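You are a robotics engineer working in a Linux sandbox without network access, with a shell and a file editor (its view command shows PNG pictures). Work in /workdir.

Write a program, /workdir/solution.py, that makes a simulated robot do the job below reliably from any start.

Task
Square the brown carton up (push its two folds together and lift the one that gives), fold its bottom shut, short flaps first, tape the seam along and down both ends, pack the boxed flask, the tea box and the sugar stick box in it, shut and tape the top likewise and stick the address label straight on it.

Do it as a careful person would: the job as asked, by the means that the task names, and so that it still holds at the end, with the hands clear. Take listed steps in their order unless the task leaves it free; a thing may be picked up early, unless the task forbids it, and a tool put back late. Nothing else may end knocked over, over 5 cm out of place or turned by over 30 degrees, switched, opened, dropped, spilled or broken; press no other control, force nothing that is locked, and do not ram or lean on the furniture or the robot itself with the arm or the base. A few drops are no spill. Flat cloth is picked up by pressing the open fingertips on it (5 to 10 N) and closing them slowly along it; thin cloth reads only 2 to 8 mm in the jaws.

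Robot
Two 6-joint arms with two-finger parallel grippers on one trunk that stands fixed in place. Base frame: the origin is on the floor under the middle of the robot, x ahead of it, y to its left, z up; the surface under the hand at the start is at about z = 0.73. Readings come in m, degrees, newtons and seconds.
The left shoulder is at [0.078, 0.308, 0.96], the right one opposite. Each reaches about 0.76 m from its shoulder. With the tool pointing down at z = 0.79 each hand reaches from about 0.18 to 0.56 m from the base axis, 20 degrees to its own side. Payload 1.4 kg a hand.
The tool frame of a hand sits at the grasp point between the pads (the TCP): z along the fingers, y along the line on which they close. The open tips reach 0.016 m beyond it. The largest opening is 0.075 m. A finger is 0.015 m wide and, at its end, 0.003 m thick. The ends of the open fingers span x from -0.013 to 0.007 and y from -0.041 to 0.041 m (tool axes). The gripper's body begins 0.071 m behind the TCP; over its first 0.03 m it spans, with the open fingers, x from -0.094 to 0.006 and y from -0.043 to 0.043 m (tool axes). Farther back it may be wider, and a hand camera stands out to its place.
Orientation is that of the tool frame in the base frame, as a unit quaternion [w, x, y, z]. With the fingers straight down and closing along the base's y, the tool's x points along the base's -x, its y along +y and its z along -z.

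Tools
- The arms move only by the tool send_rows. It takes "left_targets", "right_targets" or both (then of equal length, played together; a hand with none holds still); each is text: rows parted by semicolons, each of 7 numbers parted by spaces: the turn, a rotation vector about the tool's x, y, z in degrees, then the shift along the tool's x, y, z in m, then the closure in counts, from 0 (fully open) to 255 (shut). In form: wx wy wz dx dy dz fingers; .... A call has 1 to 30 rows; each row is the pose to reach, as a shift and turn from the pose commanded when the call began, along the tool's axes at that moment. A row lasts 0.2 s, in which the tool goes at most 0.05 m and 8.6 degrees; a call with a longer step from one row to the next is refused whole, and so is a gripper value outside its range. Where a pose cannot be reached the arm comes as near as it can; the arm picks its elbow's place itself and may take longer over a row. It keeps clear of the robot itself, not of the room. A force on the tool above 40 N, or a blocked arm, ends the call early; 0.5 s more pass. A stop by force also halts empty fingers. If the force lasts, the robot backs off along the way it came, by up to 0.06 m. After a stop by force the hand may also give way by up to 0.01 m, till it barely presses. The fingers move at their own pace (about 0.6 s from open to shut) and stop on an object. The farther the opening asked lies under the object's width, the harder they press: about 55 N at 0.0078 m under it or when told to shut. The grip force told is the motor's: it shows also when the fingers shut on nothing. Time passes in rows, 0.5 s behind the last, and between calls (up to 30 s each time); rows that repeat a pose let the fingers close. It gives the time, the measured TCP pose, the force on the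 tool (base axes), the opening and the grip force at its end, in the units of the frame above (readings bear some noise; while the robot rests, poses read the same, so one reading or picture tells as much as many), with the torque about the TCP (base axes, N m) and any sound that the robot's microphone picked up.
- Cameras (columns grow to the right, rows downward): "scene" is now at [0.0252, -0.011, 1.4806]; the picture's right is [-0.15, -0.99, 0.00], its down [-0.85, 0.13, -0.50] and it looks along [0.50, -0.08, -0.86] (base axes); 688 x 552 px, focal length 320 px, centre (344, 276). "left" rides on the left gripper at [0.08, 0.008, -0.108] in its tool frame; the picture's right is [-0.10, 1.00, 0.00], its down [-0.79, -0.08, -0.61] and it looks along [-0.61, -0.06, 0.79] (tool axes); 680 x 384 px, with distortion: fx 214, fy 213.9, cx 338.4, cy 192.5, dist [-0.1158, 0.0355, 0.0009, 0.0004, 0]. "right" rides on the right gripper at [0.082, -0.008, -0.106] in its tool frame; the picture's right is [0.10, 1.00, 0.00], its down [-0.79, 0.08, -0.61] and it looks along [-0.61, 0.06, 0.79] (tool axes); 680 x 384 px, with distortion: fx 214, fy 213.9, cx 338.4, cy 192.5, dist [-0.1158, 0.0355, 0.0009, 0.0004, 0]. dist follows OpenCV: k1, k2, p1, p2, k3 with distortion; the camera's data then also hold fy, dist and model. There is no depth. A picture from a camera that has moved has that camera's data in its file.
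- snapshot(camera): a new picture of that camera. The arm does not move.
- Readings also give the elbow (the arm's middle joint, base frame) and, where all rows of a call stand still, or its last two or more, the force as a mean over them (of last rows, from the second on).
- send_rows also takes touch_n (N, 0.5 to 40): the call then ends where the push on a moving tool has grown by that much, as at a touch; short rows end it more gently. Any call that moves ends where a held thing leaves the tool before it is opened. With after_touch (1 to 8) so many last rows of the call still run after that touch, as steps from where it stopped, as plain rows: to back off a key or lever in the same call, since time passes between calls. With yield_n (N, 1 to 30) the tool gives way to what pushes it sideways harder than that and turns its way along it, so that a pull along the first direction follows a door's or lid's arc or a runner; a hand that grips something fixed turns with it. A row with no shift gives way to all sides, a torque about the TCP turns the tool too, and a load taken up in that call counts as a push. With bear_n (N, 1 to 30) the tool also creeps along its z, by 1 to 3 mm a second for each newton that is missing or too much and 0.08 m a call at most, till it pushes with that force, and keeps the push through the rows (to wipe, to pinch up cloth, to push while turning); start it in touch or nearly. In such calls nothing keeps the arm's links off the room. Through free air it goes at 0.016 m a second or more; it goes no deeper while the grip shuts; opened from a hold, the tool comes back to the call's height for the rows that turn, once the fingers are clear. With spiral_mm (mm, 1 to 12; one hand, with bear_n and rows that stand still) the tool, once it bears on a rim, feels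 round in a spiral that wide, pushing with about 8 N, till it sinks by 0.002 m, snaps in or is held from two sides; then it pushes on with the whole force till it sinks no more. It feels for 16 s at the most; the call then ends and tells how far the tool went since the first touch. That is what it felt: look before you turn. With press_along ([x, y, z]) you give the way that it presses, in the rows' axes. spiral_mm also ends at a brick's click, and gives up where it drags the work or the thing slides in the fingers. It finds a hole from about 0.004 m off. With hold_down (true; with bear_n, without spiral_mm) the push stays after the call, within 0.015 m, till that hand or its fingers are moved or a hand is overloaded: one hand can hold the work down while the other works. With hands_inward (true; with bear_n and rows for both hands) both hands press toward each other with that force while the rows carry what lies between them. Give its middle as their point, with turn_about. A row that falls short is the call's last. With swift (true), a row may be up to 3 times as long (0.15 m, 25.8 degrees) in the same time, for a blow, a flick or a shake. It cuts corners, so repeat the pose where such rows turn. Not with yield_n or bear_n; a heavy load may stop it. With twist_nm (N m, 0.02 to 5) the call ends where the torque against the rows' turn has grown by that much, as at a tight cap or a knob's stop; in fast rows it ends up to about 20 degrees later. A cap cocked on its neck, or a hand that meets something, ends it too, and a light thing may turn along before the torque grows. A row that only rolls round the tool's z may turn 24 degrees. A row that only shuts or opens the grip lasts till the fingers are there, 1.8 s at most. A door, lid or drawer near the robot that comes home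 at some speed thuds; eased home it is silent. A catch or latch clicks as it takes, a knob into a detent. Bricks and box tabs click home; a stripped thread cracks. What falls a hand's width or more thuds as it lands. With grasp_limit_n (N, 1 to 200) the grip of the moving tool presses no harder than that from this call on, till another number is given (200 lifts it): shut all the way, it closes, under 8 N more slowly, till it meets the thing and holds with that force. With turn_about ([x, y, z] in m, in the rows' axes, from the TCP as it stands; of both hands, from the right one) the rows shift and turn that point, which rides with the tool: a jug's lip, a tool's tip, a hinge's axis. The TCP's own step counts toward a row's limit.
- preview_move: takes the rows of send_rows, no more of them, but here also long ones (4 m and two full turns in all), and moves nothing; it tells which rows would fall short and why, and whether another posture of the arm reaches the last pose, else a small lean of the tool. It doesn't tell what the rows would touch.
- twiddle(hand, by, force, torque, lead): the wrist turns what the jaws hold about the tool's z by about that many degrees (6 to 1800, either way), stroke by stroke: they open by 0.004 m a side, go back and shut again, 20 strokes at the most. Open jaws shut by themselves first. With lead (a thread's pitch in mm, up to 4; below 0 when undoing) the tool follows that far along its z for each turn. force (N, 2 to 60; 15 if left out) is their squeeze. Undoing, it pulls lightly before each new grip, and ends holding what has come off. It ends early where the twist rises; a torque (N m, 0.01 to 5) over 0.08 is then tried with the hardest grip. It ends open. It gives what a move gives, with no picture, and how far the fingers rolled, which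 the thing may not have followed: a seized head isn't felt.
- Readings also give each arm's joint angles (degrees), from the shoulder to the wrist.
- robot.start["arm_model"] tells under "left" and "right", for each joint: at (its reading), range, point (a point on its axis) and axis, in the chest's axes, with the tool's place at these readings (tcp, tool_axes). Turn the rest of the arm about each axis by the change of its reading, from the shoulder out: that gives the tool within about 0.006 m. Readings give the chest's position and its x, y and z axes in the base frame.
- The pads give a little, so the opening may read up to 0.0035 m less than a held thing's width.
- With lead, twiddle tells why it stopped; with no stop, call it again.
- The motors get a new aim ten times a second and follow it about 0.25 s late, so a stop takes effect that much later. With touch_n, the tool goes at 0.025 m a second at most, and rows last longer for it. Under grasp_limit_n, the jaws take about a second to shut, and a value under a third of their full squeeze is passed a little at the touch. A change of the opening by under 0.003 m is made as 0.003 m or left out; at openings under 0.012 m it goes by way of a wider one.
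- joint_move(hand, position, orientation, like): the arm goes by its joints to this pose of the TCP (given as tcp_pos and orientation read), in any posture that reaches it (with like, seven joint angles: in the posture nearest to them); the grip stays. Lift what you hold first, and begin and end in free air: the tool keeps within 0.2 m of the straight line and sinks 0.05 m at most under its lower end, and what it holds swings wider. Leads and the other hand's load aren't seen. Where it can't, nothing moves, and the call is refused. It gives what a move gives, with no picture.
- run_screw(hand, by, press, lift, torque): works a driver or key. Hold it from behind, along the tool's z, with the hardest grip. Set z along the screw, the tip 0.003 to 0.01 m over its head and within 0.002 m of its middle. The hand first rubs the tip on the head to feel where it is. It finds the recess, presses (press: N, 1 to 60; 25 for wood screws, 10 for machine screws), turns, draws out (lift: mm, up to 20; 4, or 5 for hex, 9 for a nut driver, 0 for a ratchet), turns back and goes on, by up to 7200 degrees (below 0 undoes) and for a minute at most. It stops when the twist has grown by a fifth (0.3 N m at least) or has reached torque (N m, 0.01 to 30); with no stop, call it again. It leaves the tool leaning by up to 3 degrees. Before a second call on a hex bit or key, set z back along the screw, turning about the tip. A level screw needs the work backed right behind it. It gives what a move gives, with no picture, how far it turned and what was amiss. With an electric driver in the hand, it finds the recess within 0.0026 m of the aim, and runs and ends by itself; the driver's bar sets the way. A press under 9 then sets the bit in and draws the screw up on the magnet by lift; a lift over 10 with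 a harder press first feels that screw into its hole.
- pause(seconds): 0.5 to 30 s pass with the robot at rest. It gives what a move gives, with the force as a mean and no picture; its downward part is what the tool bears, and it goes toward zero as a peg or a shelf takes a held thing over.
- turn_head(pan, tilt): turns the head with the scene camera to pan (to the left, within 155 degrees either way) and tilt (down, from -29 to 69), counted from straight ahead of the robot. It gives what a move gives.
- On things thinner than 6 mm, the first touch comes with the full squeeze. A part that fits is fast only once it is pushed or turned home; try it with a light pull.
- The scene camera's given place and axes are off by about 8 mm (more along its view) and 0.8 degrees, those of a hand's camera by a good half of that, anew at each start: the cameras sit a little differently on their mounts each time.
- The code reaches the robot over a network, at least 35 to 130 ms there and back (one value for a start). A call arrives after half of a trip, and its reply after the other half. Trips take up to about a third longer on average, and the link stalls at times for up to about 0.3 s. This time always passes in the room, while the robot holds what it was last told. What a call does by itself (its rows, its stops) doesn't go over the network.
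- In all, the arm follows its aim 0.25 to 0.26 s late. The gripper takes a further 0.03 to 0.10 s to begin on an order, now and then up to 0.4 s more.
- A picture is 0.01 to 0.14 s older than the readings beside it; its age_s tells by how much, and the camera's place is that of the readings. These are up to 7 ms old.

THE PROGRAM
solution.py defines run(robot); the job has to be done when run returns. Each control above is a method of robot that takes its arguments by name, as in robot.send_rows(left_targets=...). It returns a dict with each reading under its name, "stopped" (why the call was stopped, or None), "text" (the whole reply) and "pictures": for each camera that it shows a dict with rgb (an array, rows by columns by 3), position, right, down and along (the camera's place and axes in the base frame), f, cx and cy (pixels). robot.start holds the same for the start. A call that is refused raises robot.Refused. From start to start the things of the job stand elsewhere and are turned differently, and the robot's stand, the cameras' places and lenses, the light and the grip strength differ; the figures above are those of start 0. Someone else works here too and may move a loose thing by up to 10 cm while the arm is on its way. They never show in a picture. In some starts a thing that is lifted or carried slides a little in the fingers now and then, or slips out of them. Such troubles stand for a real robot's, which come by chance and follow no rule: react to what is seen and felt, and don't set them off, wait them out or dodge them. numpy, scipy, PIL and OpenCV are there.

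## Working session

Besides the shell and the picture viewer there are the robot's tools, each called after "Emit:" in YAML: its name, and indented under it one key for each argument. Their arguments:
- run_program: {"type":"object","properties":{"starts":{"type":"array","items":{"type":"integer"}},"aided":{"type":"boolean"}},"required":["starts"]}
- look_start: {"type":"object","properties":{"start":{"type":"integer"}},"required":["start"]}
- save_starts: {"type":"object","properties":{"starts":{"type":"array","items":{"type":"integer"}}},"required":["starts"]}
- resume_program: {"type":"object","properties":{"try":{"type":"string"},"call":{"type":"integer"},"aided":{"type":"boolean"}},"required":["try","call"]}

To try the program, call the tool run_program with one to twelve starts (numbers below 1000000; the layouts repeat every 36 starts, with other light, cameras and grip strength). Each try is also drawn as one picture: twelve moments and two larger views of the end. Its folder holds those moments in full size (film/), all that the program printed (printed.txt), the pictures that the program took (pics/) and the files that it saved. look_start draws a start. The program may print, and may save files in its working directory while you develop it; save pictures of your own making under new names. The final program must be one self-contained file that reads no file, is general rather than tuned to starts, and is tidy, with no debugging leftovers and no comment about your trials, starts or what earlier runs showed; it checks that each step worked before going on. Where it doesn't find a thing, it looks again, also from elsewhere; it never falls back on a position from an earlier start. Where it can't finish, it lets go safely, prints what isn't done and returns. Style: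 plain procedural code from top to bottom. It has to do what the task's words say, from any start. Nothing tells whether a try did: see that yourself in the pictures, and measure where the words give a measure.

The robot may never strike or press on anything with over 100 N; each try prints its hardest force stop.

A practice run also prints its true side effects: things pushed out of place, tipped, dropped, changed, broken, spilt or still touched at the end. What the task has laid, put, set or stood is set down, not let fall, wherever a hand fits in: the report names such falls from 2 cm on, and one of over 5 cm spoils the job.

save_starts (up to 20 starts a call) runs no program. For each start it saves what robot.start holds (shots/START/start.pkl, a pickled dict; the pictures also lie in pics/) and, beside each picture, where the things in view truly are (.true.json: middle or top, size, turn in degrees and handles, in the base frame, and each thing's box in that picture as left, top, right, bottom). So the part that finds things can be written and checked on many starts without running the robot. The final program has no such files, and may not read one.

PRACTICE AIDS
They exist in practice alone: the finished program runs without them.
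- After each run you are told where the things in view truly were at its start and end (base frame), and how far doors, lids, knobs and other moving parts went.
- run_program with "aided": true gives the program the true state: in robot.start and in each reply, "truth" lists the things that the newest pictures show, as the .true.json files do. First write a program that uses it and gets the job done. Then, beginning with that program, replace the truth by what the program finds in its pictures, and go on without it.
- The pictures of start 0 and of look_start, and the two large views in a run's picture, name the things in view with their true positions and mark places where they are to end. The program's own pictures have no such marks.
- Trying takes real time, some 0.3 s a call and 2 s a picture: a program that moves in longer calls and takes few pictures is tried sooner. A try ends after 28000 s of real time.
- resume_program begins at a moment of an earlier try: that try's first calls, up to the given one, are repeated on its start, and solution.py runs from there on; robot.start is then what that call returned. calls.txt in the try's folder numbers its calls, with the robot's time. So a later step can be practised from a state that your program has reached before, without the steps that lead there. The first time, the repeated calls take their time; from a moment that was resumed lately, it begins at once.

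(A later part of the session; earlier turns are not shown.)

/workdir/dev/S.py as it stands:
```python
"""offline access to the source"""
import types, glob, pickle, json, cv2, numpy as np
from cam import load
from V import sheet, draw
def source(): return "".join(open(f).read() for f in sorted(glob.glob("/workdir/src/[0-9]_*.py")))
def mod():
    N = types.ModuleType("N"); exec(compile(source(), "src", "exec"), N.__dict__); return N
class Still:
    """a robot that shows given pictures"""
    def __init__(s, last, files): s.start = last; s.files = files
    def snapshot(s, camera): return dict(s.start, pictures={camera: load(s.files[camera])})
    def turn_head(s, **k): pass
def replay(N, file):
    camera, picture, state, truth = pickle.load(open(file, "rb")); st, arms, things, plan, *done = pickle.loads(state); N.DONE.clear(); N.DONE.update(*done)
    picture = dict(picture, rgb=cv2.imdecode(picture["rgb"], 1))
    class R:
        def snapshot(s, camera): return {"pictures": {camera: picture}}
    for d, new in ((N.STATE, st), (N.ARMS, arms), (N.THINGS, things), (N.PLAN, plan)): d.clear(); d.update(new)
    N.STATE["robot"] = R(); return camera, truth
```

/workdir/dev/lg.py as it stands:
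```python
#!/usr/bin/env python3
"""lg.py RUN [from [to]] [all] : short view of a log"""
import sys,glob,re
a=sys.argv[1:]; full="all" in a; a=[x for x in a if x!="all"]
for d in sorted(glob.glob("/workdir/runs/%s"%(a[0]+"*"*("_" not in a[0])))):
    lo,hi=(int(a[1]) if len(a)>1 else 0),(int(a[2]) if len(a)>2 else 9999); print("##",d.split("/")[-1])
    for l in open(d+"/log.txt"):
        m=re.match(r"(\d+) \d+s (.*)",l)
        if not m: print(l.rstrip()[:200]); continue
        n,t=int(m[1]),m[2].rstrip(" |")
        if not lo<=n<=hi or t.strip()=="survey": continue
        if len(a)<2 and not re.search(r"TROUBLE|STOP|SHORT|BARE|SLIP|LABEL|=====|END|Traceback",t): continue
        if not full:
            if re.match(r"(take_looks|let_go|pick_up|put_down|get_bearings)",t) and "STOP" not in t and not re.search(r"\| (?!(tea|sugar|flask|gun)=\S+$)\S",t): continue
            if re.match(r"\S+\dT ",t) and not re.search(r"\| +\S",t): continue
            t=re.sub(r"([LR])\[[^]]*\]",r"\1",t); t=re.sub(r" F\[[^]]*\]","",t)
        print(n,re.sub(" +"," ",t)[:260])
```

```bash
cd /workdir; ls runs/111_start13/dbg | tail -30; cat src/2_vision.py | sed -n 300,528p
```

```text
look_031.pkl
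look_033.pkl
look_038.pkl
look_040.pkl
look_046.pkl
look_051.pkl
look_053.pkl
look_059.pkl
look_064.pkl
look_066.pkl
look_072.pkl
look_074.pkl
look_080.pkl
look_083.pkl
look_090.pkl
look_093.pkl
look_104.pkl
look_105.pkl
look_107.pkl
look_113.pkl
look_115.pkl
look_121.pkl
look_124.pkl
look_137.pkl
look_138.pkl
look_141.pkl
look_142.pkl
look_145.pkl
look_146.pkl
look_149.pkl
    areas = np.r_[0, stats[1:, cv2.CC_STAT_AREA]]
    spots = on_level(view, np.argwhere(areas[labels] > 0.15 * areas.max())[:, ::-1], TABLE)
    STATE["edges"] = np.percentile(spots[:, 0], 0.5), np.percentile(spots[:, 1], 99.7)


def survey(*needed):
    """Notes anew where the needed things are; where one isn't seen, looks again with the hands aside and the head turned."""
    for pan in (None, -10, 15, -35):
        if pan is not None:
            rest(*[hand for hand in HANDS if not ARMS[hand]["held"] and not ARMS[hand]["way"][3].any()])
            STATE["robot"].turn_head(pan=pan, tilt=62)
        view = look()
        needed = [name for name in needed if not find(name, view)]
        if pan is not None:
            STATE["robot"].turn_head(pan=-10, tilt=62)
        if not needed:
            return
    raise Trouble("can't find the " + " and the ".join(needed))


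def glance():
    """Notes things that have clearly been moved. The arms may hide too much of them to tell more."""
    view = look()
    for name, before in list(THINGS.items()):
        if name in (*BOXES, "gun") and (find(name, view) < 0.68 or np.linalg.norm(THINGS[name][0] - before[0]) < 0.025):
            THINGS[name] = before


# ---------------------------------------------------------------- the carton

# A standing carton's yaw points to its far long wall; a lying one's along its flaps, from the near ones to the far ones.
RIM = {"bottom up": 0.187, "upright": 0.105}
LYING = {"lying": (0.273, 0.247, 0.177), "on end": (0.193, 0.177, 0.247)}
FLAP = 0.085
OPEN, SHUT = (0, 0, 0, 0), (90, 90, 90, 90)


def carton_parts(form, shear, folds):
    """The walls and the upper flaps (left, near, right, far), which are folded inward by these angles."""
    if form in LYING:
        walls = block((0, 0, LYING[form][2] / 2), LYING[form])
        return [walls + np.outer(walls[:, 2], sin(shear) * Y + (cos(shear) - 1) * Z)]
    rim = np.array([[x, y + x * sin(shear), RIM[form]] for x, y in ((0.0885, 0.1235), (-0.0885, 0.1235), (-0.0885, -0.1235), (0.0885, -0.1235))])
    parts = [np.vstack([rim, rim * [1, 1, 0]])]
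    for a, b, fold in zip(rim, np.roll(rim, -1, axis=0), folds):
        edge = FLAP * (cos(fold) * Z + sin(fold) * np.cross(Z, b - a) / np.linalg.norm(b - a))
        parts.append(np.array([a, b, a + edge, b + edge]))
    return parts


def carton_at(form, place, folds=OPEN):
    size = LYING[form] if form in LYING else (0.177, 0.247, RIM[form] + 0.004 + FLAP * cos(min(*folds, 90)))
    return on_table(*place[0][:2]), place[1], size


def note_carton(form, place, folds=OPEN):
    THINGS["carton"] = carton_at(form, place, folds)
    STATE.update(form=form, folds=np.array(folds, float))


def on_rim(form, place):
    return on_table(*place[0][:2]) + RIM.get(form, 0) * Z, place[1]


def drawings(view):
    """The colours of the leaflet's drawings of cartons; NaN elsewhere."""
    leaflet = outline(view, posed([LEAFLET], *THINGS["leaflet"][0][:2], THINGS["leaflet"][1]))
    return np.where(cv2.dilate(leaflet * (tinted(view, BROWN) > 0), np.ones((5, 5)))[..., None] > 0, view["colour"], np.nan)


def match_carton(view, form, folds, wide):
    """How well the carton is seen in this form, near where it was or anywhere, and its place, shear and folds."""
    evidence, shears = np.where(np.isnan(STATE["drawings"][..., 0]), tinted(view, BROWN), np.nan), (0, -35, -65) if form == "lying" else (0,)
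    guesses = [(*THINGS["carton"][0][:2], THINGS["carton"][1], 0, *folds)] if "carton" in THINGS else []
    if wide:
        guesses += [(*(spot - 0.085 * sin(shear) * heading(yaw + 90)[:2]), yaw, shear, *folds) for shear in shears for yaw in range(-60, 91, 30)
                    for spot in blobs(view, evidence, TABLE + 0.1, 1)]
    if not guesses:
        return 0, form, None
    spread = (0.02, 0.02, 12, 2 if "bottom taped" in DONE else 15 if form == "lying" else 5, 4, 4, 4, 4)
    x, match = locate(view, lambda x: posed(carton_parts(form, x[3], x[4:]), *x[:3]), evidence, guesses, spread)
    x[2] = wrap(x[2], 180) if form in LYING else wrap(x[2] - 30, 180) + 30
    return match, form, x


def accept_carton(match, form, x):
    check(match > 0.65, "the carton isn't seen")
    note_carton(form, (x[:2], x[2]), x[4:])
    STATE["shear"] = x[3]
    return on_rim(form, THINGS["carton"])


def find_carton(folds=None):
    """Looks for the carton, whose flaps should stand at `folds`, where it should be and then anywhere.
    Returns the middle of its rim (of its footprint while it lies) and its yaw."""
    folds = STATE["folds"] if folds is None else folds
    found = match_carton(look(), STATE["form"], folds, False)
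    if found[0] < 0.72:
        found = match_carton(look(), STATE["form"], folds, True)
    return accept_carton(*found)


def confirm_carton():
    """Makes sure that the carton is still where it was when the hands set out, unless the arms hide too much of it."""
    name, view = "flat" if "flat" in THINGS else "carton", look()
    centre, yaw, size = before = THINGS[name]
    if view["hidden"][outline(view, posed([block(size[2] / 2 * Z, size)], *centre[:2], yaw)) > 0].mean() > 0.65:
        return
    if name == "flat":
        match, now, THINGS[name] = find(name, view), THINGS[name], before
    else:
        match, _, x = match_carton(view, STATE["form"], STATE["folds"], False)
        now = x[:2], x[2]
    check(match > 0.55 and apart((centre[:2], yaw), (now[0][:2], now[1])) < 0.02, "the carton was moved")


def sprung_back():
    """The angles at which the upper flaps stand when they are let go."""
    return np.maximum(0.58 * (STATE["bent"] - 12.6), 0)


def plausible(view, match, form, x):
    """A match of the outline counts less if the top has the wrong shade: a face is bright, an open carton is dark inside."""
    if x is None:
        return 0
    corners = np.vstack(posed(carton_parts(form, x[3], x[4:]), *x[:3]))
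    top = outline(view, [corners[corners[:, 2] > corners[:, 2].max() - 0.03]])
    bright = share(view["colour"][..., 2] > -0.3, top)
    expected = 1 if form in LYING else np.interp(x[4:].min(), (10, 45, 80), (0.15, 0.7, 1))
    return match - 0.5 * abs(bright - expected) + 0.02 * (form == STATE["form"])


def recognise_carton():
    """Finds out how the carton stands after it was tipped, or after something went wrong."""
    if STATE["bent"].any():
        forms = [(STATE["form"], sprung_back())] + [(STATE["form"], SHUT)] * (STATE["strips"] > 0)
    elif "bottom taped" in DONE:
        forms = [("upright", OPEN)] + [("bottom up", SHUT), ("on end", OPEN)] * (not DONE & set(BOXES))
    else:
        forms = [("lying", OPEN)] + [("bottom up", OPEN)] * (STATE["form"] != "flat")
    view = look()
    found = max((match_carton(view, form, folds, True) for form, folds in forms), key=lambda found: plausible(view, *found))
    if STATE["form"] in ("flat", "lying") and find("flat", view) > max(found[0] - 0.05, 0.65):
        THINGS.pop("carton", None)
        STATE["form"] = "flat"
    else:
        accept_carton(*found)
        THINGS.pop("flat", None)
        STATE["sealed"] = STATE["bent"].any() and STATE["folds"].min() > 75


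# ---------------------------------------------------------------- calibration

LOOKS = {"left": [((0.30, 0.12, 0.90), (-25, 85, 0)), ((0.42, 0.10, 0.88), (-40, 60, 0)), ((0.40, 0.20, 0.90), (20, 75, 0)),
                  ((0.42, 0.05, 0.90), (-75, 35, 50)), ((0.42, 0.05, 0.90), (-60, 30, -60))],
         "right": [((0.30, -0.30, 0.90), (20, 85, 0)), ((0.42, -0.25, 0.88), (5, 55, 0)), ((0.40, -0.45, 0.90), (30, 70, 0)),
                   ((0.43, -0.28, 0.88), (55, 46, 0)), ((0.42, -0.22, 0.90), (20, 30, -90))]}


def calibrate_scene():
    """Finds how the scene camera sits on its mount from the outline of the robot's own base plate."""
    STATE["robot"].turn_head(pan=-10, tilt=62)
    view = look()
    dark = -2 * np.exp(2 * view["colour"][..., 2])
    error, agree = fit(lambda x: [(corrected(view, x), [PLATE], dark)], np.zeros(6), (0.01, 0.01, 0.02, 0.02, 0.02, 0.02), (14, 7, 4, 2, 2))
    check(agree > 60, "the base plate isn't seen")
    STATE["mount"]["scene"] = STATE["mount"]["scene"] + error
    find_edges(corrected(view, error))


def take_looks(hand):
    """Pictures of the things from several postures, each with the pose at which it was taken."""
    looks = []
    for p, angles in LOOKS[hand]:
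        travel(hand, way(p, tool(*angles), WIDE))
        looks.append((look(hand), joints(hand), pose(hand)))
    rest(hand)
    return looks


def calibrate_arm(hand, looks, home):
    """Finds the hand camera's place from the fingers in its pictures, then the offsets of the joints from the things in them.
    The readings' position is about true in the posture `home`."""
    view, _, (p, R) = looks[0]
    light = np.log(cv2.GaussianBlur(np.max([v["rgb"].mean(2) for v, _, _ in looks], axis=0), (0, 0), 0.7) + 1)
    dark = 1 - (np.clip(light - np.median(light[300:330, 300:380]), 0.15, 0.75) - 0.15) / 0.3
    fingers = [p + (part * [1, SIDE[hand], 1]) @ R.T for part in FINGERS]
    mount = fit(lambda x: [(corrected(view, np.r_[x, 0, 0, 0]), fingers, dark)], np.zeros(3), np.full(3, 0.005), (24, 16, 10, 5, 3, 2))[0]
    marks = []
    for view, q, at in looks:
        for name in (*BOXES, "flat"):
            parts, evidence = shape(name, view)[:2]
            marks.append((posed(parts, *THINGS[name][0][:2], THINGS[name][1]), evidence))

    def shift(x):
        return forward(hand, home)[0][4] - forward(hand, home + x[:6])[0][4] + x[6:9]

    def scenes(x):
        views = []
        for view, q, at in looks:
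            points, axes = forward(hand, q + x[:6])
            views += [carried(corrected(view, np.r_[mount, x[9:]]), at, (points[4] + shift(x), axes))] * 4
        return [(view, *mark) for view, mark in zip(views, marks)]

    x, agree = fit(scenes, np.zeros(12), (0.7, 0.7, 0.7, 2.5, 2.5, 2.5) + (0.002,) * 3 + (0.005,) * 3, (24, 16, 10, 6, 3, 2))
    check(agree > 300, "the %s hand's pictures don't match the scene" % hand)
    STATE["mount"][hand] = np.r_[mount, x[9:]]
    ARMS[hand].update(offset=x[:6], shift=shift(x))
    ARMS[hand]["way"] = way(*pose(hand), WIDE)


def get_bearings():
    rest(*HANDS)
    STATE["table colour"].clear()
    calibrate_scene()
    THINGS.clear()
    names = (*BOXES, "flat", "gun", "feeder", "leaflet")
    survey(*names)
    STATE["drawings"] = drawings(look())
    STATE.setdefault("gun place", THINGS["gun"])
    for hand in HANDS:
        if not ARMS[hand]["offset"].any():
            before, looks = dict(THINGS), take_looks(hand)
            survey(*names)
            check(all(apart(before[name], THINGS[name]) < 0.015 for name in (*BOXES, "flat")), "something was moved")
            calibrate_arm(hand, looks, ARMS[hand]["home"])
    DONE.add("bearings")
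```

```bash
cd /workdir; ls runs/111_start13/dbg | grep -E "^(13[0-9]|14[0-9])"; sed -n 1,300p src/2_vision.py
```

```text
137_scene_recognise_carton.jpg
138_scene_square_carton.jpg
139_scene_trouble.jpg
140_scene_square_carton_1350T.jpg
141_scene_recognise_carton.jpg
142_scene_square_carton.jpg
143_scene_trouble.jpg
144_scene_square_carton_1350T.jpg
145_scene_recognise_carton.jpg
146_scene_square_carton.jpg
147_scene_trouble.jpg
148_scene_square_carton_1350T.jpg
149_scene_recognise_carton.jpg
# ---------------------------------------------------------------- pictures

# Colours are logarithms of red/green and blue/green, counted from the table's.
NEUTRAL = (0.18, -0.13)
BROWN = (0.38, -0.43)
ORANGE = (0.6, -0.83)
PLATE = block((0.039, 0, 0.87), (0.238, 0.856, 0))
FINGERS = [np.array(part) / 1000 for part in (
    [[5.6, -38.3, 16], [4.2, -41.2, 16], [-6.1, -37.5, 13.6], [-39.5, -37.5, -32.6], [7, -43.9, -12.8]],
    [[-39.5, -37.5, -32.6], [7, -43.9, -12.8], [7, -64.1, -61.7]],
    [[5, 37.7, 16], [4.8, 40.1, 16], [-7.4, 37.5, 14.9], [-39.7, 37.5, -36], [7, 43.9, -13.2]],
    [[-39.7, 37.5, -36], [7, 43.9, -13.2], [7, 59.4, -50.5], [7, 59.5, -70]])]


def project(view, points):
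    d = (points - view["position"]) @ view["axes"]
    return view["middle"] + view["f"] * d[..., :2] / np.maximum(d[..., 2:], 0.02)


def on_level(view, pixels, z):
    rays = np.c_[(pixels - view["middle"]) / view["f"], np.ones(len(pixels))] @ view["axes"].T
    return view["position"] + rays * (z - view["position"][2]) / rays[:, 2:]


def corrected(view, error):
    """The view of a camera that is shifted and turned on its mount."""
    return dict(view, position=view["position"] + view["axes"] @ error[:3], axes=view["axes"] @ Rotation.from_rotvec(error[3:]).as_matrix())


def carried(view, old, new):
    """The view of a camera that rides along from one pose of the tool to another."""
    R = new[1] @ old[1].T
    return dict(view, position=new[0] + R @ (view["position"] - old[0]), axes=R @ view["axes"])


def develop(picture, camera):
    """A picture without distortion and its colours, where the robot's readings place it."""
    rgb = np.asarray(picture["rgb"])
    if picture.get("dist") is not None:
        lens = np.array([[picture["f"], 0, picture["cx"]], [0, picture["fy"], picture["cy"]], [0, 0, 1]])
        rgb = cv2.undistort(rgb, lens, np.array(picture["dist"], float))
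    light = np.log(cv2.GaussianBlur(rgb.astype(np.float32), (0, 0), 0.7) + 1)
    colour = np.dstack([light[..., 0] - light[..., 1], light[..., 2] - light[..., 1], light[..., 1]])
    if camera not in STATE["table colour"]:
        bright = colour[colour[..., 2] > np.percentile(colour[..., 2], 30)]
        blueness = bright[:, 1] - bright[:, 0]
        STATE["table colour"][camera] = np.median(bright[blueness > np.percentile(blueness, 95) - 0.08], axis=0)
    return {"rgb": rgb, "colour": colour - STATE["table colour"][camera], "f": picture["f"], "position": np.array(picture["position"]),
            "axes": np.column_stack([picture[k] for k in ("right", "down", "along")]),
            "middle": np.array([picture["cx"], picture["cy"]]) - 0.5, "print": 7 if camera == "scene" else 31}


def look(camera="scene"):
    """A new picture, from where the camera truly is, with the parts marked that the robot hides."""
    picture = STATE["robot"].snapshot(camera=camera)["pictures"][camera]
    view = corrected(develop(picture, camera), STATE["mount"][camera])
    if camera in HANDS:
        view = carried(view, read_pose(camera), pose(camera))
    arms = np.zeros(view["rgb"].shape[:2], np.uint8)
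    for hand in HANDS:
        middles, radii = present_body(hand)
        middles, radii = np.vstack([middles, np.linspace(root(hand), middles[0], 6)]), np.r_[radii, np.full(6, 0.06)]
        for pixel, depth, radius in zip(project(view, middles), (middles - view["position"]) @ view["axes"][:, 2], radii):
            if depth > 0.05:
                cv2.circle(arms, (int(pixel[0]), int(pixel[1])), int(view["f"] * (radius + 0.02) / depth), 1, -1)
    grey = (distance(view, NEUTRAL) < 0.13) | (view["colour"][..., 2] < -1.6)
    solid = cv2.morphologyEx((grey * arms).astype(np.uint8), cv2.MORPH_OPEN, np.ones((4, 4)))
    if camera == "scene":
        solid |= outline(view, [PLATE])
    return dict(view, hidden=cv2.dilate(solid, np.ones((5, 5))) > 0)


def distance(view, colour):
    return np.hypot(view["colour"][..., 0] - colour[0], view["colour"][..., 1] - colour[1])


def tinted(view, colour):
    """Evidence for a colour: +1 on it, -1 on the table and on grey, NaN on other colours and behind the arms."""
    length = np.hypot(*colour)
    along = view["colour"][..., :2] @ colour / length
    aside = view["colour"][..., :2] @ (colour[1], -colour[0]) / length
    other = (np.abs(aside) > 0.16 + 0.1 * length) & (distance(view, NEUTRAL) > 0.13)
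    evidence = np.where(distance(view, NEUTRAL) < 0.06, -1, np.clip(2 * along / length - 1, -1, 1))
    return np.where(other | view["hidden"], np.nan, evidence).astype(np.float32)


def without_print(evidence, width):
    """Evidence for a convex thing with the print and the glare on it left out; these may cut it by this width."""
    patches = cv2.morphologyEx(cv2.morphologyEx((evidence > 0).astype(np.uint8), cv2.MORPH_OPEN, np.ones((3, 3))), cv2.MORPH_CLOSE, np.ones((width, width)))
    for contour in cv2.findContours(patches, cv2.RETR_EXTERNAL, cv2.CHAIN_APPROX_SIMPLE)[0]:
        hull = cv2.convexHull(contour)
        if cv2.contourArea(hull) < 1.7 * cv2.contourArea(contour):
            cv2.fillConvexPoly(patches, hull, 1)
    return np.where((cv2.erode(patches, np.ones((5, 5))) > 0) & ~(evidence > 0.5), 0.5, evidence)


def in_front(view, points):
    return ((points - view["position"]) @ view["axes"][:, 2]).min() > 0.03


def outline(view, parts):
    mask = np.zeros(view["rgb"].shape[:2], np.uint8)
    for part in parts:
        if in_front(view, part):
            cv2.fillConvexPoly(mask, cv2.convexHull(np.round(16 * project(view, part)).astype(np.int32)), 1, shift=4)
    return mask


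def edge_points(view, parts, evidence, reach):
    """Where the evidence steps down near the outline of the parts: the two corners of each edge, the place between
    them, the outward direction and the pixel."""
    uv, first, spots = project(view, np.concatenate(parts)), 0, [np.zeros((0, 3))]
    for part in parts:
        hull = first + cv2.convexHull(uv[first:first + len(part)].astype(np.float32), returnPoints=False)[:, 0]
        first += len(part)
        for i, j in zip(hull, np.roll(hull, -1)) if in_front(view, part) else ():
            count = min(int(np.linalg.norm(uv[j] - uv[i]) / 2.5), 60)
            spots.append(np.c_[np.full(count, i), np.full(count, j), (np.arange(count) + 0.5) / max(count, 1)])
    i, j, part = np.concatenate(spots).T
    i, j, part = i.astype(int), j.astype(int), part[:, None]
    along = (uv[j] - uv[i]) / np.linalg.norm(uv[j] - uv[i], axis=1)[:, None]
    out = along[:, ::-1] * [1, -1]
    at = uv[i] + part * (uv[j] - uv[i])
    outer = map_coordinates(outline(view, parts), (at + 1.8 * out).T[::-1], order=0, cval=1) == 0
    i, j, part, along, out, at = (a[outer] for a in (i, j, part, along, out, at))
    offsets = np.arange(-reach - 2, reach + 2.1, 0.25)
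    across = at[:, None] + offsets[:, None] * out[:, None]
    line = np.mean([map_coordinates(evidence, (across + k * along[:, None]).T[::-1], order=1, cval=np.nan).T for k in (-1, 0, 1)], axis=0)
    step = np.nan_to_num(sum(line[:, 8 - k:len(offsets) - 8 - k] - line[:, 8 + k:len(offsets) - 8 + k] for k in (2, 4, 6, 8)) / 8)
    best = (step * (1 - 0.3 * (offsets[8:-8] / reach) ** 2)).argmax(1)
    keep = (step.max(1) > 0.3) & (best > 0) & (best < step.shape[1] - 1)
    return [a[keep] for a in (i, j, part, out, at + offsets[8 + best][:, None] * out)]


def fit(scenes, guess, spread, reaches=(10, 6, 3, 2)):
    """Moves a model till its outline lies on the steps of the evidence. scenes(x) gives, for each picture, the view,
    the model's convex parts and the evidence. Returns x and how many points of the outline agree with it."""
    x, spread = np.array(guess, float), np.array(spread, float)
    for reach in reaches:
        found = [edge_points(*scene, reach) for scene in scenes(x)]

        def misfit(x):
            gaps = []
            for (view, parts, _), (i, j, part, out, at) in zip(scenes(x), found):
                uv = project(view, np.concatenate(parts))
                gaps.append(((uv[i] + part * (uv[j] - uv[i]) - at) * out).sum(1))
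            return np.concatenate(gaps)

        gaps, step = misfit(x), np.zeros(len(x))
        slopes = np.column_stack([(misfit(x + 0.01 * change) - gaps) / 0.01 for change in np.diag(spread)])
        for scale in (1, 0.5, 0.25, 0.25, 0.25):
            weights = 1 / (1 + ((gaps + slopes @ step) / (scale * reach)) ** 2) / max(reach, 3) ** 2
            step = -np.linalg.solve(slopes.T * weights @ slopes + np.eye(len(x)), slopes.T * weights @ gaps + (x - guess) / spread)
        x = x + step * spread
    return x, int((np.abs(gaps + slopes @ step) < 1).sum())


def climb(view, model, evidence, guess, spread):
    """Shifts a model till it covers as much of the evidence as it can. Returns what it covers and its parameters."""
    evidence, reluctance = np.nan_to_num(evidence), 3 + 0.001 * outline(view, model(guess)).sum()

    def cover(x):
        mask = outline(view, model(x))
        left, top, width, height = cv2.boundingRect(mask)
        window = np.s_[top:top + height, left:left + width]
        return (evidence[window] * mask[window]).sum() - reluctance * (((x - guess) / spread) ** 2).sum()

    x = np.array(guess, float)
    best = cover(x)
    for scale in (1, 0.5, 0.25, 0.12):
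        for _ in range(8):
            before = best
            for change in np.vstack([np.diag(spread), -np.diag(spread)]) * scale:
                score = cover(x + change)
                if score > best:
                    best, x = score, x + change
            if best == before:
                break
    return best, x


def locate(view, model, evidence, guesses, spread):
    """The parameters of a model that suit a picture best, and how well they do: 1 for a whole and sharp match."""
    spread = np.array(spread, float)
    x = max((climb(view, model, evidence, np.array(guess, float), spread) for guess in guesses), key=lambda found: found[0])[1]
    x = fit(lambda x: [(view, model(x), evidence)], x, spread)[0]
    mask = outline(view, model(x))
    width = int(np.sqrt(mask.sum()) / 8) * 2 + 5
    band = np.ones((width, width))
    inside, around = evidence[mask > cv2.erode(mask, band)], evidence[cv2.dilate(mask, band) > mask]
    if min(np.isfinite(inside).sum() - 0.2 * len(inside), np.isfinite(around).sum() - 0.15 * len(around)) <= 0:
        return x, 0.0
    return x, (np.nanmean(inside) - np.nanmean(around)) / 2


def share(pixels, region):
    """Which part of a region the pixels take up."""
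    return pixels[region > 0].sum() / (np.count_nonzero(region) + 1)


def blobs(view, evidence, z, count=2):
    """Where the largest patches of evidence lie over the table, taken to be at the height z."""
    mask = cv2.morphologyEx((np.nan_to_num(evidence) > 0).astype(np.uint8), cv2.MORPH_CLOSE, np.ones((5, 5)))
    _, _, stats, middles = cv2.connectedComponentsWithStats(cv2.morphologyEx(mask, cv2.MORPH_OPEN, np.ones((3, 3))))
    spots = on_level(view, middles[1:], z)[np.argsort(-stats[1:, cv2.CC_STAT_AREA]), :2]
    near, left = STATE["edges"]
    return spots[(spots[:, 0] > near - 0.05) & (spots[:, 0] < 1.05) & (spots[:, 1] < left + 0.05) & (spots[:, 1] > -0.9)][:count]


# ---------------------------------------------------------------- the things

BOXES = {"flask": ((0.17, 0.054, 0.054), (-0.13, 0.07)), "tea": ((0.115, 0.052, 0.042), (-0.27, -0.46)), "sugar": ((0.11, 0.045, 0.035), (0.63, 0.07))}
ROLL = np.array([[0.033 + 0.055 * cos(a), 0.0075 + 0.055 * sin(a), w] for a in range(0, 360, 20) for w in (-0.024, 0.024)])
GUN = [ROLL, block((-0.09, -0.018, 0), (0.126, 0.022, 0.03))]
NOSE = block((0.1415, -0.0505, 0), (0.024, 0.024, 0.05))
SIDE_PLATE = np.array([[x, y, -0.029] for x, y in ((-0.045, 0.021), (-0.045, -0.028), (0.15, -0.06), (0.15, -0.04), (0.065, 0.02))])
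ON_PLATE = (0, 0)  # the gun's roll about its length and the droop of its tail
ATTITUDES = [ON_PLATE, (90, 6), (180, 4), (270, 22), (270, -48)]
LABEL = block((-0.026, 0, 0.075), (0.114, 0.076, 0))
LEAFLET = np.array([[-0.0965, -0.21, 0], [-0.0965, 0.21, 0], [0.06, -0.21, 0.265], [0.06, 0.21, 0.265]])
FLAT = [np.array([[u + du, v, np.interp(v, (0.035, 0.203), (0.0135, 0.0055))] for du in (0, 0.091) for v in strip])
        for u in (-0.1365, -0.0455, 0.0455) for strip in ((0.203, 0.12), (0.12, 0.035), (0.035, -0.045), (-0.045, -0.125), (-0.125, -0.203))]


def shape(name, view):
    """A thing's parts in its own frame, the evidence for it in a picture, its size and the yaws at which to look for it."""
    light = np.where(view["hidden"], np.nan, view["colour"][..., 2])
    if name in BOXES:
        size, colour = BOXES[name]
        size = THINGS[name][2] if name in THINGS else size
        return [block((0, 0, size[2] / 2), size)], without_print(tinted(view, colour), view["print"]), size, range(0, 180, 45)
    if name == "gun":
        warm = np.maximum(view["colour"][..., :2] @ (1.0, -1.0) - 0.3, 2 * view["colour"][..., 0] - 1.2)
        warm = np.where(np.isnan(light) | (distance(view, BROWN) < 0.12), np.nan, np.clip(3 * warm - 1.5, -1, 1))
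        return [part + 0.029 * Z for part in GUN], warm, (0.307, 0.125, 0.058), range(0, 360, 45)
    if name == "feeder":
        grey = (distance(view, (0.08, -0.04)) < 0.2) & (view["colour"][..., 0] > -0.06)
        dark = np.where(grey & ~view["hidden"], np.clip(-2.5 * light - 1.2, -1, 1), -1)
        between = cv2.morphologyEx(cv2.morphologyEx((dark > 0).astype(np.uint8), cv2.MORPH_OPEN, np.ones((2, 2))), cv2.MORPH_CLOSE, np.ones((35, 35)))
        dark = np.where(distance(view, NEUTRAL) < 0.12, np.where(between, 1, np.nan), dark)
        return [block((0, 0, 0.0375), (0.118, 0.12, 0.075)), LABEL], dark, (0.156, 0.12, 0.075), (-20, 20)
    if name == "leaflet":
        white = np.where(distance(view, NEUTRAL) < 0.1, np.clip(8 * light - 2.4, -1, 1), -1)
        return [LEAFLET], without_print(np.where(np.isnan(light), np.nan, white), 31), (0.193, 0.42, 0.265, 30), (-15, 15)
    return FLAT, tinted(view, BROWN), (0.273, 0.413, 0.014), (-20, 20)


def gun_frame(x, roll, droop):
    """The middle and the axes of the gun where it rests on the table, rolled about its length and with its tail drooping."""
    axes = turn(Z, x[2]) @ turn(Y, -droop) @ turn(X, roll)
    return on_table(*x[:2]) - (np.vstack([*GUN, NOSE, SIDE_PLATE]) @ axes[2]).min() * Z, axes


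def locate_gun(view, warm):
    """Looks for the gun, however it lies, wherever there is something as red as its handle. Returns its place, the match and its attitude."""
    orange = cv2.morphologyEx((distance(view, ORANGE) < 0.2).astype(np.uint8), cv2.MORPH_OPEN, np.ones((2, 2)))
    for contour in cv2.findContours(orange, cv2.RETR_EXTERNAL, cv2.CHAIN_APPROX_SIMPLE)[0]:
        cv2.fillConvexPoly(orange, cv2.convexHull(contour), 1)
    red, found = (view["colour"][..., 0] > 0.7) & (orange == 0), [(None, 0, ON_PLATE)]
    for attitude in ATTITUDES:
        middle, axes = gun_frame((0, 0, 0), *attitude)
        *parts, plate, tail = [middle - TABLE * Z + part @ axes.T for part in (*GUN, SIDE_PLATE, block((-0.106, -0.018, 0), (0.06, 0.008, 0.012)))]
        for spot in blobs(view, red, TABLE + tail[:, 2].mean(), 4):
            guesses = [(*(spot - (turn(Z, yaw) @ tail.mean(0))[:2]), yaw) for yaw in range(0, 360, 10)]
            x = max(guesses, key=lambda guess: np.fmax(warm[outline(view, posed(parts, *guess)) > 0], -0.1).sum())
            for _ in range(3):
                middle, axes = gun_frame(x, *attitude)
                covered = cv2.dilate(outline(view, posed([plate], *x)), np.ones((5, 5))) * ((view["position"] - middle) @ axes[:, 2] < 0)
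                x, match = locate(view, lambda x: posed(parts, *x), np.where((covered > 0) & (warm < 0), np.nan, warm), [x], (0.02, 0.02, 12))
                bar = outline(view, posed([tail], *x)) * ~view["hidden"]
                found.append((x, match - 0.4 * share(warm > 0, covered) - 0.3 * share(~red, bar), attitude))
    return max(found, key=lambda option: option[1])


def find(name, view):
    """Looks for a thing near where it was, then anywhere on the table, and notes its place. Returns how well it is seen, or 0."""
    parts, evidence, size, yaws = shape(name, view)

    def near(guesses):
        return (*locate(view, lambda x: posed(parts, *x), evidence, guesses, (0.02, 0.02, 12)), ON_PLATE) if guesses else (None, 0, ON_PLATE)

    found = [near([(*THINGS[name][0][:2], THINGS[name][1])] if name in THINGS else [])]
    if name == "gun" and found[0][1] < 0.78:
        found.append(locate_gun(view, evidence))
    if max(match for _, match, _ in found) < 0.6:
        found.append(near([(*spot, yaw) for spot in blobs(view, evidence, TABLE + size[2] / 2) for yaw in yaws]))
    x, match, attitude = max(found, key=lambda option: option[1])
    if match < 0.5:
        return 0
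    THINGS[name] = (on_table(*x[:2]), wrap(x[2]), (0.307, 0.125, 0.15) if attitude[0] % 180 else size)
    if name == "gun":
        STATE["attitude"] = attitude
    return match


def find_edges(view):
    """The x of the table's near edge and the y of its left edge."""
    blue = ((distance(view, (0, 0)) < 0.07) & (view["colour"][..., 2] > -0.45)).astype(np.uint8)
    _, labels, stats, _ = cv2.connectedComponentsWithStats(cv2.morphologyEx(blue, cv2.MORPH_OPEN, np.ones((3, 3))))
    areas = np.r_[0, stats[1:, cv2.CC_STAT_AREA]]
```

View /workdir/runs/111_start13/dbg/137_scene_recognise_carton.jpg

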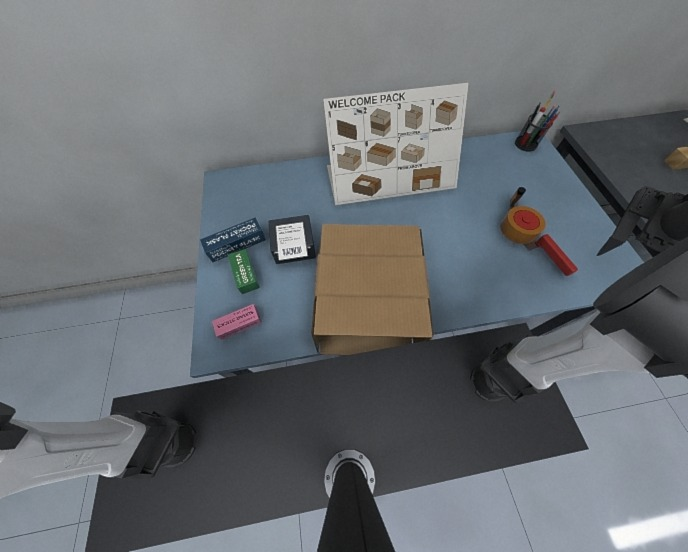

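```bash
cd /workdir; grep -m3 " plan " runs/111_start13/log.txt | cut -c1-700; grep -m2 " plan " runs/111_start35/log.txt | cut -c1-700;  grep -m2 " plan " runs/111_start33/log.txt | cut -c1-700; python3 dev/lg.py 111_start35 72 125 all | cut -c1-200 | head -70; cat dev/dry.py
```

```text
31 46s   plan gun back=[442,-650]10(0.8) gun=[420,-500]65(0.8) shut upright=[455,-170]5(0.8) tape upright=[480,-170]55(0.8) shut bottom up=[415,-150]5(0.8) tape bottom up=[460,-170]60(0.8) pack=[360,-60]35(0.8) lift=[500,-170]60(0.8) on end=[310,-150]0(0.8) square=[374,-210]15(0.2) turn=[354,-210]15(0.8) 3.7s
105 183s   plan lift=[500,-170]60(0.8) 0.4s
31 47s   plan gun back=[587,-661]-10(0.8) gun=[420,-500]65(0.8) shut upright=[455,-150]5(0.8) tape upright=[480,-130]60(0.8) shut bottom up=[415,-130]5(0.8) tape bottom up=[480,-110]60(0.8) pack=[400,-60]35(0.8) lift=[500,-110]60(0.8) on end=[410,-110]0(0.8) square=[437,-296]-15(0.2) turn=[357,-196]-15(0.8) 4.8s
100 158s   plan turn=[357,-176]-15(0.8) lift=[500,-110]60(0.8) 0.6s
31 45s   plan gun back=[530,-627]23(0.8) gun=[420,-500]55(0.8) shut upright=[435,-170]5(0.8) tape upright=[500,-130]60(0.8) shut bottom up=[395,-150]5(0.8) tape bottom up=[460,-150]60(0.8) pack=[420,-60]35(0.8) lift=[500,-150]60(0.8) on end=[390,-130]0(0.8) square=[402,-250]5(0.2) turn=[362,-210]5(0.8) 2.0s
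100 145s   plan turn=[342,-210]5(0.8) lift=[500,-150]60(0.8) 0.3s
## 111_start35
73 drag:1211T |R[514,-296,810] e[-1,-1,2] r0 F[-3,0,2] o75.0
74  find
75 through:1204 |R[515,-296,777] e[1,-1,4] r0 F[1,-1,1] o75.0
76 through:1204 |R[514,-296,758] e[-1,-1,0] r1 F[-4,0,6] o75.0
77 through:1204 |R[353,-188,760] e[15,-4,3] r3 F[2,-2,6] o75.0 | C=[436,-143,732,-123,0]
78 through:1204 |R[335,-189,813] e[-3,-4,-5] r1 F[-1,0,-1] o75.0
79 slide_flat:1330T |R[198,-562,1018] e[-2,-2,-2] r0 F[0,3,-3] o75.0
80  survey [flat 0.89 [384,-213] -33]
81 drag:1211T |R[383,-211,811] e[1,1,3] r0 F[3,0,-1] o75.0
82  find
83 through:1204 |R[383,-210,775] e[1,2,2] r0 F[0,-1,2] o75.0
84 through:1204 |R[382,-213,760] e[0,-1,2] r0 F[2,2,5] o75.0
85 through:1204 |R[353,-194,760] e[9,-6,3] r2 F[4,-1,6] o75.0 | C=[410,-130,732,-124,0]
86 through:1204 |R[344,-192,812] e[0,-4,-6] r1 F[2,1,-1] o75.0
87 slide_flat:1330T |R[204,-559,1017] e[4,1,-3] r0 F[0,2,-1] o75.0
88  survey [flat 0.90 [358,-201] -34]
89 drag:1211T |R[355,-199,811] e[0,0,3] r0 F[0,-2,1] o75.0
90  find
91 through:1204 |R[355,-198,774] e[-1,1,1] r0 F[-1,0,1] o75.0
92 through:1204 |R[355,-200,760] e[-1,-1,2] r0 F[0,1,7] o75.0
93 through:1204 |R[442,-307,759] e[-6,3,1] r2 F[-3,2,8] o75.0 | C=[489,-228,732,-121,0]
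94 through:1204 |R[444,-310,812] e[-4,0,-6] r1 F[0,0,-2] o75.0
95 slide_flat:1330T |R[202,-562,1017] e[2,-2,-3] r1 F[2,-1,0] o75.0
96  survey [flat 0.89 [440,-300] -31]
96 TROUBLE command:214 the left arm doesn't reach
97 pop_open:1289T |L[203,561,1020] e[3,1,0] r0 F[-1,0,1] o75.0 | STOP the left arm doesn't reach
99  find
99 ===== 1 square the carton real 173s
100  survey [flask 0.81 [484,171] 20 err [0,0] 0]
100  plan turn=[357,-176]-15(0.8) lift=[500,-110]60(0.8) 0.6s
101 drag:1211T |R[436,-299,810] e[-1,-1,3] r0 F[0,0,0] o75.0
102  find
103 through:1204 |R[439,-299,775] e[1,-1,2] r0 F[0,0,0] o75.0
104 through:1204 |R[437,-299,759] e[0,0,1] r0 F[-1,0,8] o75.0
105 through:1204 |R[356,-165,760] e[12,-7,2] r3 F[2,-4,7] o75.0 | C=[421,-118,732,-125,0]
106 through:1204 |R[341,-161,814] e[-3,-3,-4] r1 F[1,0,-2] o75.0
107 slide_flat:1330T |R[201,-557,1017] e[1,3,-3] r0 F[0,0,-1] o75.0
108  survey [flat 0.90 [366,-186] -35]
109 drag:1211T |R[364,-185,810] e[1,0,3] r1 F[1,0,0] o75.0
110  find
111 through:1204 |R[365,-185,775] e[1,0,2] r0 F[-1,0,2] o75.0
112 through:1204 |R[363,-186,760] e[0,-1,2] r0 F[0,0,10] o75.0
113 through:1204 |R[441,-308,759] e[-5,3,1] r1 F[-6,3,8] o75.0 | C=[484,-225,732,-119,0]
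114 through:1204 |R[444,-309,814] e[-2,3,-4] r1 F[1,0,-1] o75.0
115 slide_flat:1330T |R[202,-559,1021] e[2,1,1] r0 F[2,-4,3] o75.0
116  survey [flat 0.89 [437,-298] -29]
116 TROUBLE command:214 the left arm doesn't reach
117 pop_open:1289T |L[203,561,1020] e[3,1,0] r0 F[1,1,0] o75.0 | STOP the left arm doesn't reach
119  find
119 ===== 1 square the carton real 203s
120  plan lift=[500,-110]60(0.8) 0.3s
121 drag:1211T |R[439,-297,810] e[5,0,2] r1 F[1,0,1] o75.0
122  find
123 through:1204 |R[439,-297,775] e[4,-1,2] r1 F[0,0,1] o75.0
124 through:1204 |R[433,-297,759] e[-2,0,2] r1 F[0,1,6] o75.0
125 through:1204 |R[350,-163,760] e[6,-5,3] r2 F[3,-2,8] o75.0 | C=[411,-109,732,-123,0]
"""dry run on layouts: python dry.py starts..."""
from S import *
import sys,time,traceback
from multiprocessing import Pool
L=pickle.load(open("layouts.pkl","rb"))
import os; VERB=os.environ.get('V')
def one(s):
    N=mod(); last=pickle.load(open(f'../shots/{s}/start.pkl','rb')); out=[]; worst={}
    class R:
        Refused=RuntimeError; start=last
        def send_rows(s,**k): return dict(last,stopped=None,text="",heard="rip")
        def turn_head(s,**k): pass
    N.begin(R()); N.THINGS.clear(); N.THINGS.update(L[s][1]); N.STATE["edges"]=L[s][0]; N.STATE["shear"]=0; N.STATE["attitude"]=N.ON_PLATE; N.STATE["gun place"]=N.THINGS["gun"]
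    N.read_pose=lambda h:N.ARMS[h]["way"][:2]; N.DONE.add("bearings"); N.confirm_carton=N.glance=N.recognise_carton=lambda:None; N.bare_length=lambda *a:0; N.settle=lambda h:None; N.note_slip=lambda:None
    N.opening=lambda h:max(N.ARMS[h]["way"][2],.022 if N.ARMS[h]["held"] else .001)
    N.look=lambda c="scene":None; N.find=lambda n,v:True; N.survey=lambda *a:None; N.check=lambda a,b:None
    N.find_label=lambda v,g,z:(g,1)
    def fc(folds=None,loose=4):
        N.note_carton(N.STATE["form"],N.THINGS["carton"],N.STATE["folds"] if folds is None else folds); return N.on_rim(N.STATE["form"],N.THINGS["carton"])
    N.find_carton=fc; po=N.point_of
    def point_of(h,spot):
        w=N.ARMS[h]["way"][3][:3]; return po(h,spot)+(w*.003 if np.linalg.norm(w)>12 else 0)
    ro=N.roller_on
    def roller_on(box):
        a,s,u=ro(box); return a+.03*(a<-.13 and u>-.006),s,u-.03*(a>.125)
    N.roller_on=roller_on
    N.point_of=point_of; fo=N.follow; moves=[]
    def where():
        f=sys._getframe(2)
        while f.f_code.co_name in("move","both","travel","rest","roll","set_grip"): f=f.f_back
        return "%s:%d"%(f.f_code.co_name,f.f_lineno)
    def follow(paths,**k):
        at=where()
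        def note(kind,v,limit):
            if v<limit: key=(at.split(":")[0],kind); worst[key]=min(worst.get(key,(9e9,)),(round(v),at.split(":")[1]))
        for h,path in paths.items():
            for p,Rr,w,wr in path:
                q,m=N.inverse(h,p,Rr)
                if m<-5 and VERB: print(at,h,p.round(2),q.round(),round(m))
                note(h[0]+"reach",min(m,N.spare(h,q+N.wind_up(h,q,wr))),1)
                b=N.body(h,q,N.ARMS[h]["way"][2] if w is None else w,N.ARMS[h]["held"])
                note(h[0]+"trunk",1000*N.room(*b,[]),0); trunk,N.TRUNK=N.TRUNK,[]
                for n in N.THINGS:
                    if n in("carton","flat") or (at.split(":")[0] in("pick_up","put_down") and N.gap(N.THINGS[n],(p,0,(0.01,0.01)))<.03): continue
                    note(h[0]+"hits "+n,1000*N.room(*b,N.obstacles(*[o for o in N.THINGS if o!=n])[:None if n=="leaflet" else 1]),0)
                N.TRUNK=trunk
        if at.startswith("put_down") and k.get("speed")==.05: moves.append(N.ARMS[list(paths)[0]]["grasp"][0][0]+list(paths)[0][0].upper())
        fo(paths,**k)
    N.follow=follow; t=time.time(); N.rest(*N.HANDS)
    for name,step,_ in N.STEPS[1:]:
        N.STATE["scores"]={}
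        try: step()
        except N.Trouble as e: out.append("TROUBLE %s: %s"%(name,e)); break
        if name.startswith("squar"): out.append("plan "+" ".join("%s%d"%(k[:2]+k[5:6],round(10*v)) for k,v in N.STATE["scores"].items() if v<.55)+"".join(" %s(%d %d %d)"%(k[:2],*N.PLAN[k][0][:2]*100,N.PLAN[k][1]) for k in("square","shut bottom up","tape bottom up","on end","pack")))
        if name.startswith("stick"): out.append("lab %.1f"%N.STATE["scores"]["label"])
    return "%d %ds %s "%(s,time.time()-t,"".join(moves))+"; ".join(out)+" "+"; ".join("%s:%s %s %d"%(k[0],v[1],k[1],v[0]) for k,v in worst.items())
if __name__=="__main__":
    for r in Pool(2).imap(one,map(int,sys.argv[1:])): print(r,flush=True)
```

```bash
cd /workdir; cat dev/S.py; cat dev/overlay.py | head -150; ls runs/111_start35/dbg/ck*
```

```text
"""offline access to the source"""
import types, glob, pickle, json, cv2, numpy as np
from cam import load
from V import sheet, draw
def source(): return "".join(open(f).read() for f in sorted(glob.glob("/workdir/src/[0-9]_*.py")))
def mod():
    N = types.ModuleType("N"); exec(compile(source(), "src", "exec"), N.__dict__); return N
class Still:
    """a robot that shows given pictures"""
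    def __init__(s, last, files): s.start = last; s.files = files
    def snapshot(s, camera): return dict(s.start, pictures={camera: load(s.files[camera])})
    def turn_head(s, **k): pass
def replay(N, file):
    camera, picture, state, truth = pickle.load(open(file, "rb")); st, arms, things, plan, *done = pickle.loads(state); N.DONE.clear(); N.DONE.update(*done)
    picture = dict(picture, rgb=cv2.imdecode(picture["rgb"], 1))
    class R:
        def snapshot(s, camera): return {"pictures": {camera: picture}}
    for d, new in ((N.STATE, st), (N.ARMS, arms), (N.THINGS, things), (N.PLAN, plan)): d.clear(); d.update(new)
    N.STATE["robot"] = R(); return camera, truth


# ================================================================ debug overlay
import sys, os, pickle, time, traceback, base64, zlib
DBG = {"calls": 0, "truth": {}, "told": {}, "ang": "", "n": 0}
LOGF = open("log.txt", "w")
os.makedirs("dbg", exist_ok=True)
NAMES = {"boxed flask": "flask", "tea box": "tea", "sugar stick box": "sugar", "red tape gun": "gun", "label feeder": "feeder", "address label": "label",
         "brown carton": "C", "brown carton inside": "in"}


def log(*words):
    LOGF.write(("%d %.0fs " % (DBG["calls"], STATE["last"]["time_s"] if "last" in STATE else 0)) + " ".join(str(w) for w in words).replace(", ", ",") + "\n")
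    LOGF.flush()


def mm(v):
    return (np.asarray(v) * 1000).round().astype(int).tolist()


class Spy:
    def __init__(s, robot):
        s.robot, s.start, s.Refused = robot, robot.start, robot.Refused
        s.note(robot.start)

    def note(s, r):
        for t in r.get("truth", []) or []:
            DBG["truth"][NAMES.get(t["name"], t["name"].replace("brown carton ", ""))] = dict(t, call=DBG["calls"])

    def __getattr__(s, name):
        def call(**k):
            DBG["calls"] += 1
            r = getattr(s.robot, name)(**k)
            s.note(r)
            for key in r:
                if "out of reach" in key:
                    log("SHORT", where(), key[:5], r[key][:110])
            if r.get("heard"):
                DBG["heard"] = DBG.get("heard", "") + " " + str(r["heard"])
            if name == "snapshot":
                DBG["pic"] = r["pictures"][k["camera"]]
                if KEEP:
                    cv2.imwrite("dbg/%03d_%s_%s.jpg" % (DBG["calls"], k["camera"], DBG.get("tag") or where().split(":")[0]), np.asarray(DBG["pic"]["rgb"])[:, :, ::-1], [1, 92])
            return r
        return call


def where():
    f = sys._getframe(1)
    while f.f_code.co_name in ("move", "both", "travel", "rest", "roll", "follow", "call", "look", "logged", "snap", "survey", "find_carton", "find", "check", "accept_carton", "glance", "__getattr__") and f.f_back:
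        f = f.f_back
    return "%s:%d" % (f.f_code.co_name, f.f_lineno)


def changes():
    s, T = "", DBG["truth"]
    for n, t in T.items():
        if "now" in t or t["call"] != DBG["calls"] or (n == "C" and "in" in T and T["in"]["call"] == DBG["calls"] and STATE["form"] in RIM):
            continue
        v = np.r_[np.array(t.get("centre", t.get("top"))) * 1000, t.get("yaw", 0), t.get("tilt", 0)]
        if n == "in" and STATE["form"] not in RIM:
            continue
        if n in DBG["told"] and np.abs(v - DBG["told"][n]).max() > 3.5:
            s += " %s=%s" % (n, v.round().astype(int).tolist())
        if n not in DBG["told"] or np.abs(v - DBG["told"][n]).max() > 3.5:
            DBG["told"][n] = v
    for n, t in sorted(T.items()):
        if "now" in t and n not in ("back wall", "right wall") and t["call"] == DBG["calls"]:
            k = ("k" if "back" in n else n[0]) + n.split()[1][0]
            if abs(t["now"] - DBG["told"].get(k, 0)) > 2.5:
                DBG["told"][k] = t["now"]
                s += " %s=%d" % (k, t["now"])
    return s


def snap(camera="scene", tag=None):
    DBG["tag"] = tag
    STATE["robot"].snapshot(camera=camera)
    DBG["tag"] = None


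_follow = follow


def follow(paths, **k):
    at, trouble = where(), None
    if sys._getframe(2).f_code.co_name == "travel":
        at += "T"
    try:
        _follow(paths, **k)
    except Trouble as e:
        trouble = e
    s = at
    for h in HANDS:
        if h in paths or ARMS[h]["way"][3].any():
            dev = np.linalg.norm(rotvec(read_pose(h)[1] @ ARMS[h]["aim"][1].T))
            s += " |%s%s e%s r%.0f%s F%s o%.1f" % (h[0].upper(), mm(pose(h)[0]) if h in paths else "", mm(lag(h)), skew(h), " D%.1f" % dev if dev > 17 else "", np.round(STATE["last"][h + "_wrist_force"]).astype(int).tolist(), 1000 * opening(h))
    if "right" in paths and sys._getframe(2).f_code.co_name == "roll":
        s += " ro%s" % mm(roller_on(sys._getframe(2).f_locals["box"]))
    log(s, "|" + changes(), DBG.pop("heard", ""), "STOP %s" % trouble if trouble else "")
    if trouble or at.split(":")[0] in SNAP:
        snap("scene", at.replace(":", "_"))
    if trouble:
        raise trouble


_look = look


def look(camera="scene"):
    state = pickle.dumps(({k: dict(v, pictures=None) if k == "last" else v for k, v in STATE.items() if k != "robot"}, ARMS, THINGS, PLAN, DONE))
    view = _look(camera)
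    picture = dict(DBG["pic"], rgb=cv2.imencode(".png", np.asarray(DBG["pic"]["rgb"]))[1])
    pickle.dump((camera, picture, state, {n: t for n, t in DBG["truth"].items() if t["call"] == DBG["calls"]}), open("dbg/look_%03d.pkl" % DBG["calls"], "wb"))
    return view


_find = find


def find(name, view):
    seen = _find(name, view)
    t, s = DBG["truth"].get(name), ""
    if seen:
        s = "%s %.0f" % (mm(THINGS[name][0][:2]), THINGS[name][1])
        if name == "gun" and (STATE["attitude"][0] or t and t["tilt"] > 8):
            s += " %s/%s" % (STATE["attitude"], t and (t["tilt"], t["centre"][2]))
    if seen and t and t["call"] == DBG["calls"]:
        s += " err %s %.0f" % (mm(THINGS[name][0][:2] - t["centre"][:2]), wrap(THINGS[name][1] - t["yaw"] - 90 * (name in ("feeder", "leaflet")), 180))
    old = DBG.get("f" + name)
    DBG["f" + name] = THINGS.get(name) if seen else None
    if not seen or old is None or apart(old, THINGS[name]) > 0.008 or sys._getframe(1).f_code.co_name == "pick_up":
        DBG["finds"] = DBG.get("finds", "") + " [%s %.2f %s]" % (name, seen, s)
    if sys._getframe(1).f_code.co_name not in ("survey", "<listcomp>"):
        log("  find", DBG.pop("finds", ""))
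    return seen


_survey = survey


def survey(*needed):
    try:
        return _survey(*needed)
    finally:
        log("  survey", DBG.pop("finds", ""), changes())


_accept_carton, _match_carton, _bare_length, _find_label = accept_carton, match_carton, bare_length, find_label

runs/111_start35/dbg/ck_0.pkl
runs/111_start35/dbg/ck_119.pkl
runs/111_start35/dbg/ck_163.pkl
runs/111_start35/dbg/ck_175.pkl
runs/111_start35/dbg/ck_297.pkl
runs/111_start35/dbg/ck_30.pkl
runs/111_start35/dbg/ck_313.pkl
runs/111_start35/dbg/ck_342.pkl
runs/111_start35/dbg/ck_362.pkl
runs/111_start35/dbg/ck_382.pkl
runs/111_start35/dbg/ck_492.pkl
runs/111_start35/dbg/ck_508.pkl
runs/111_start35/dbg/ck_99.pkl
```

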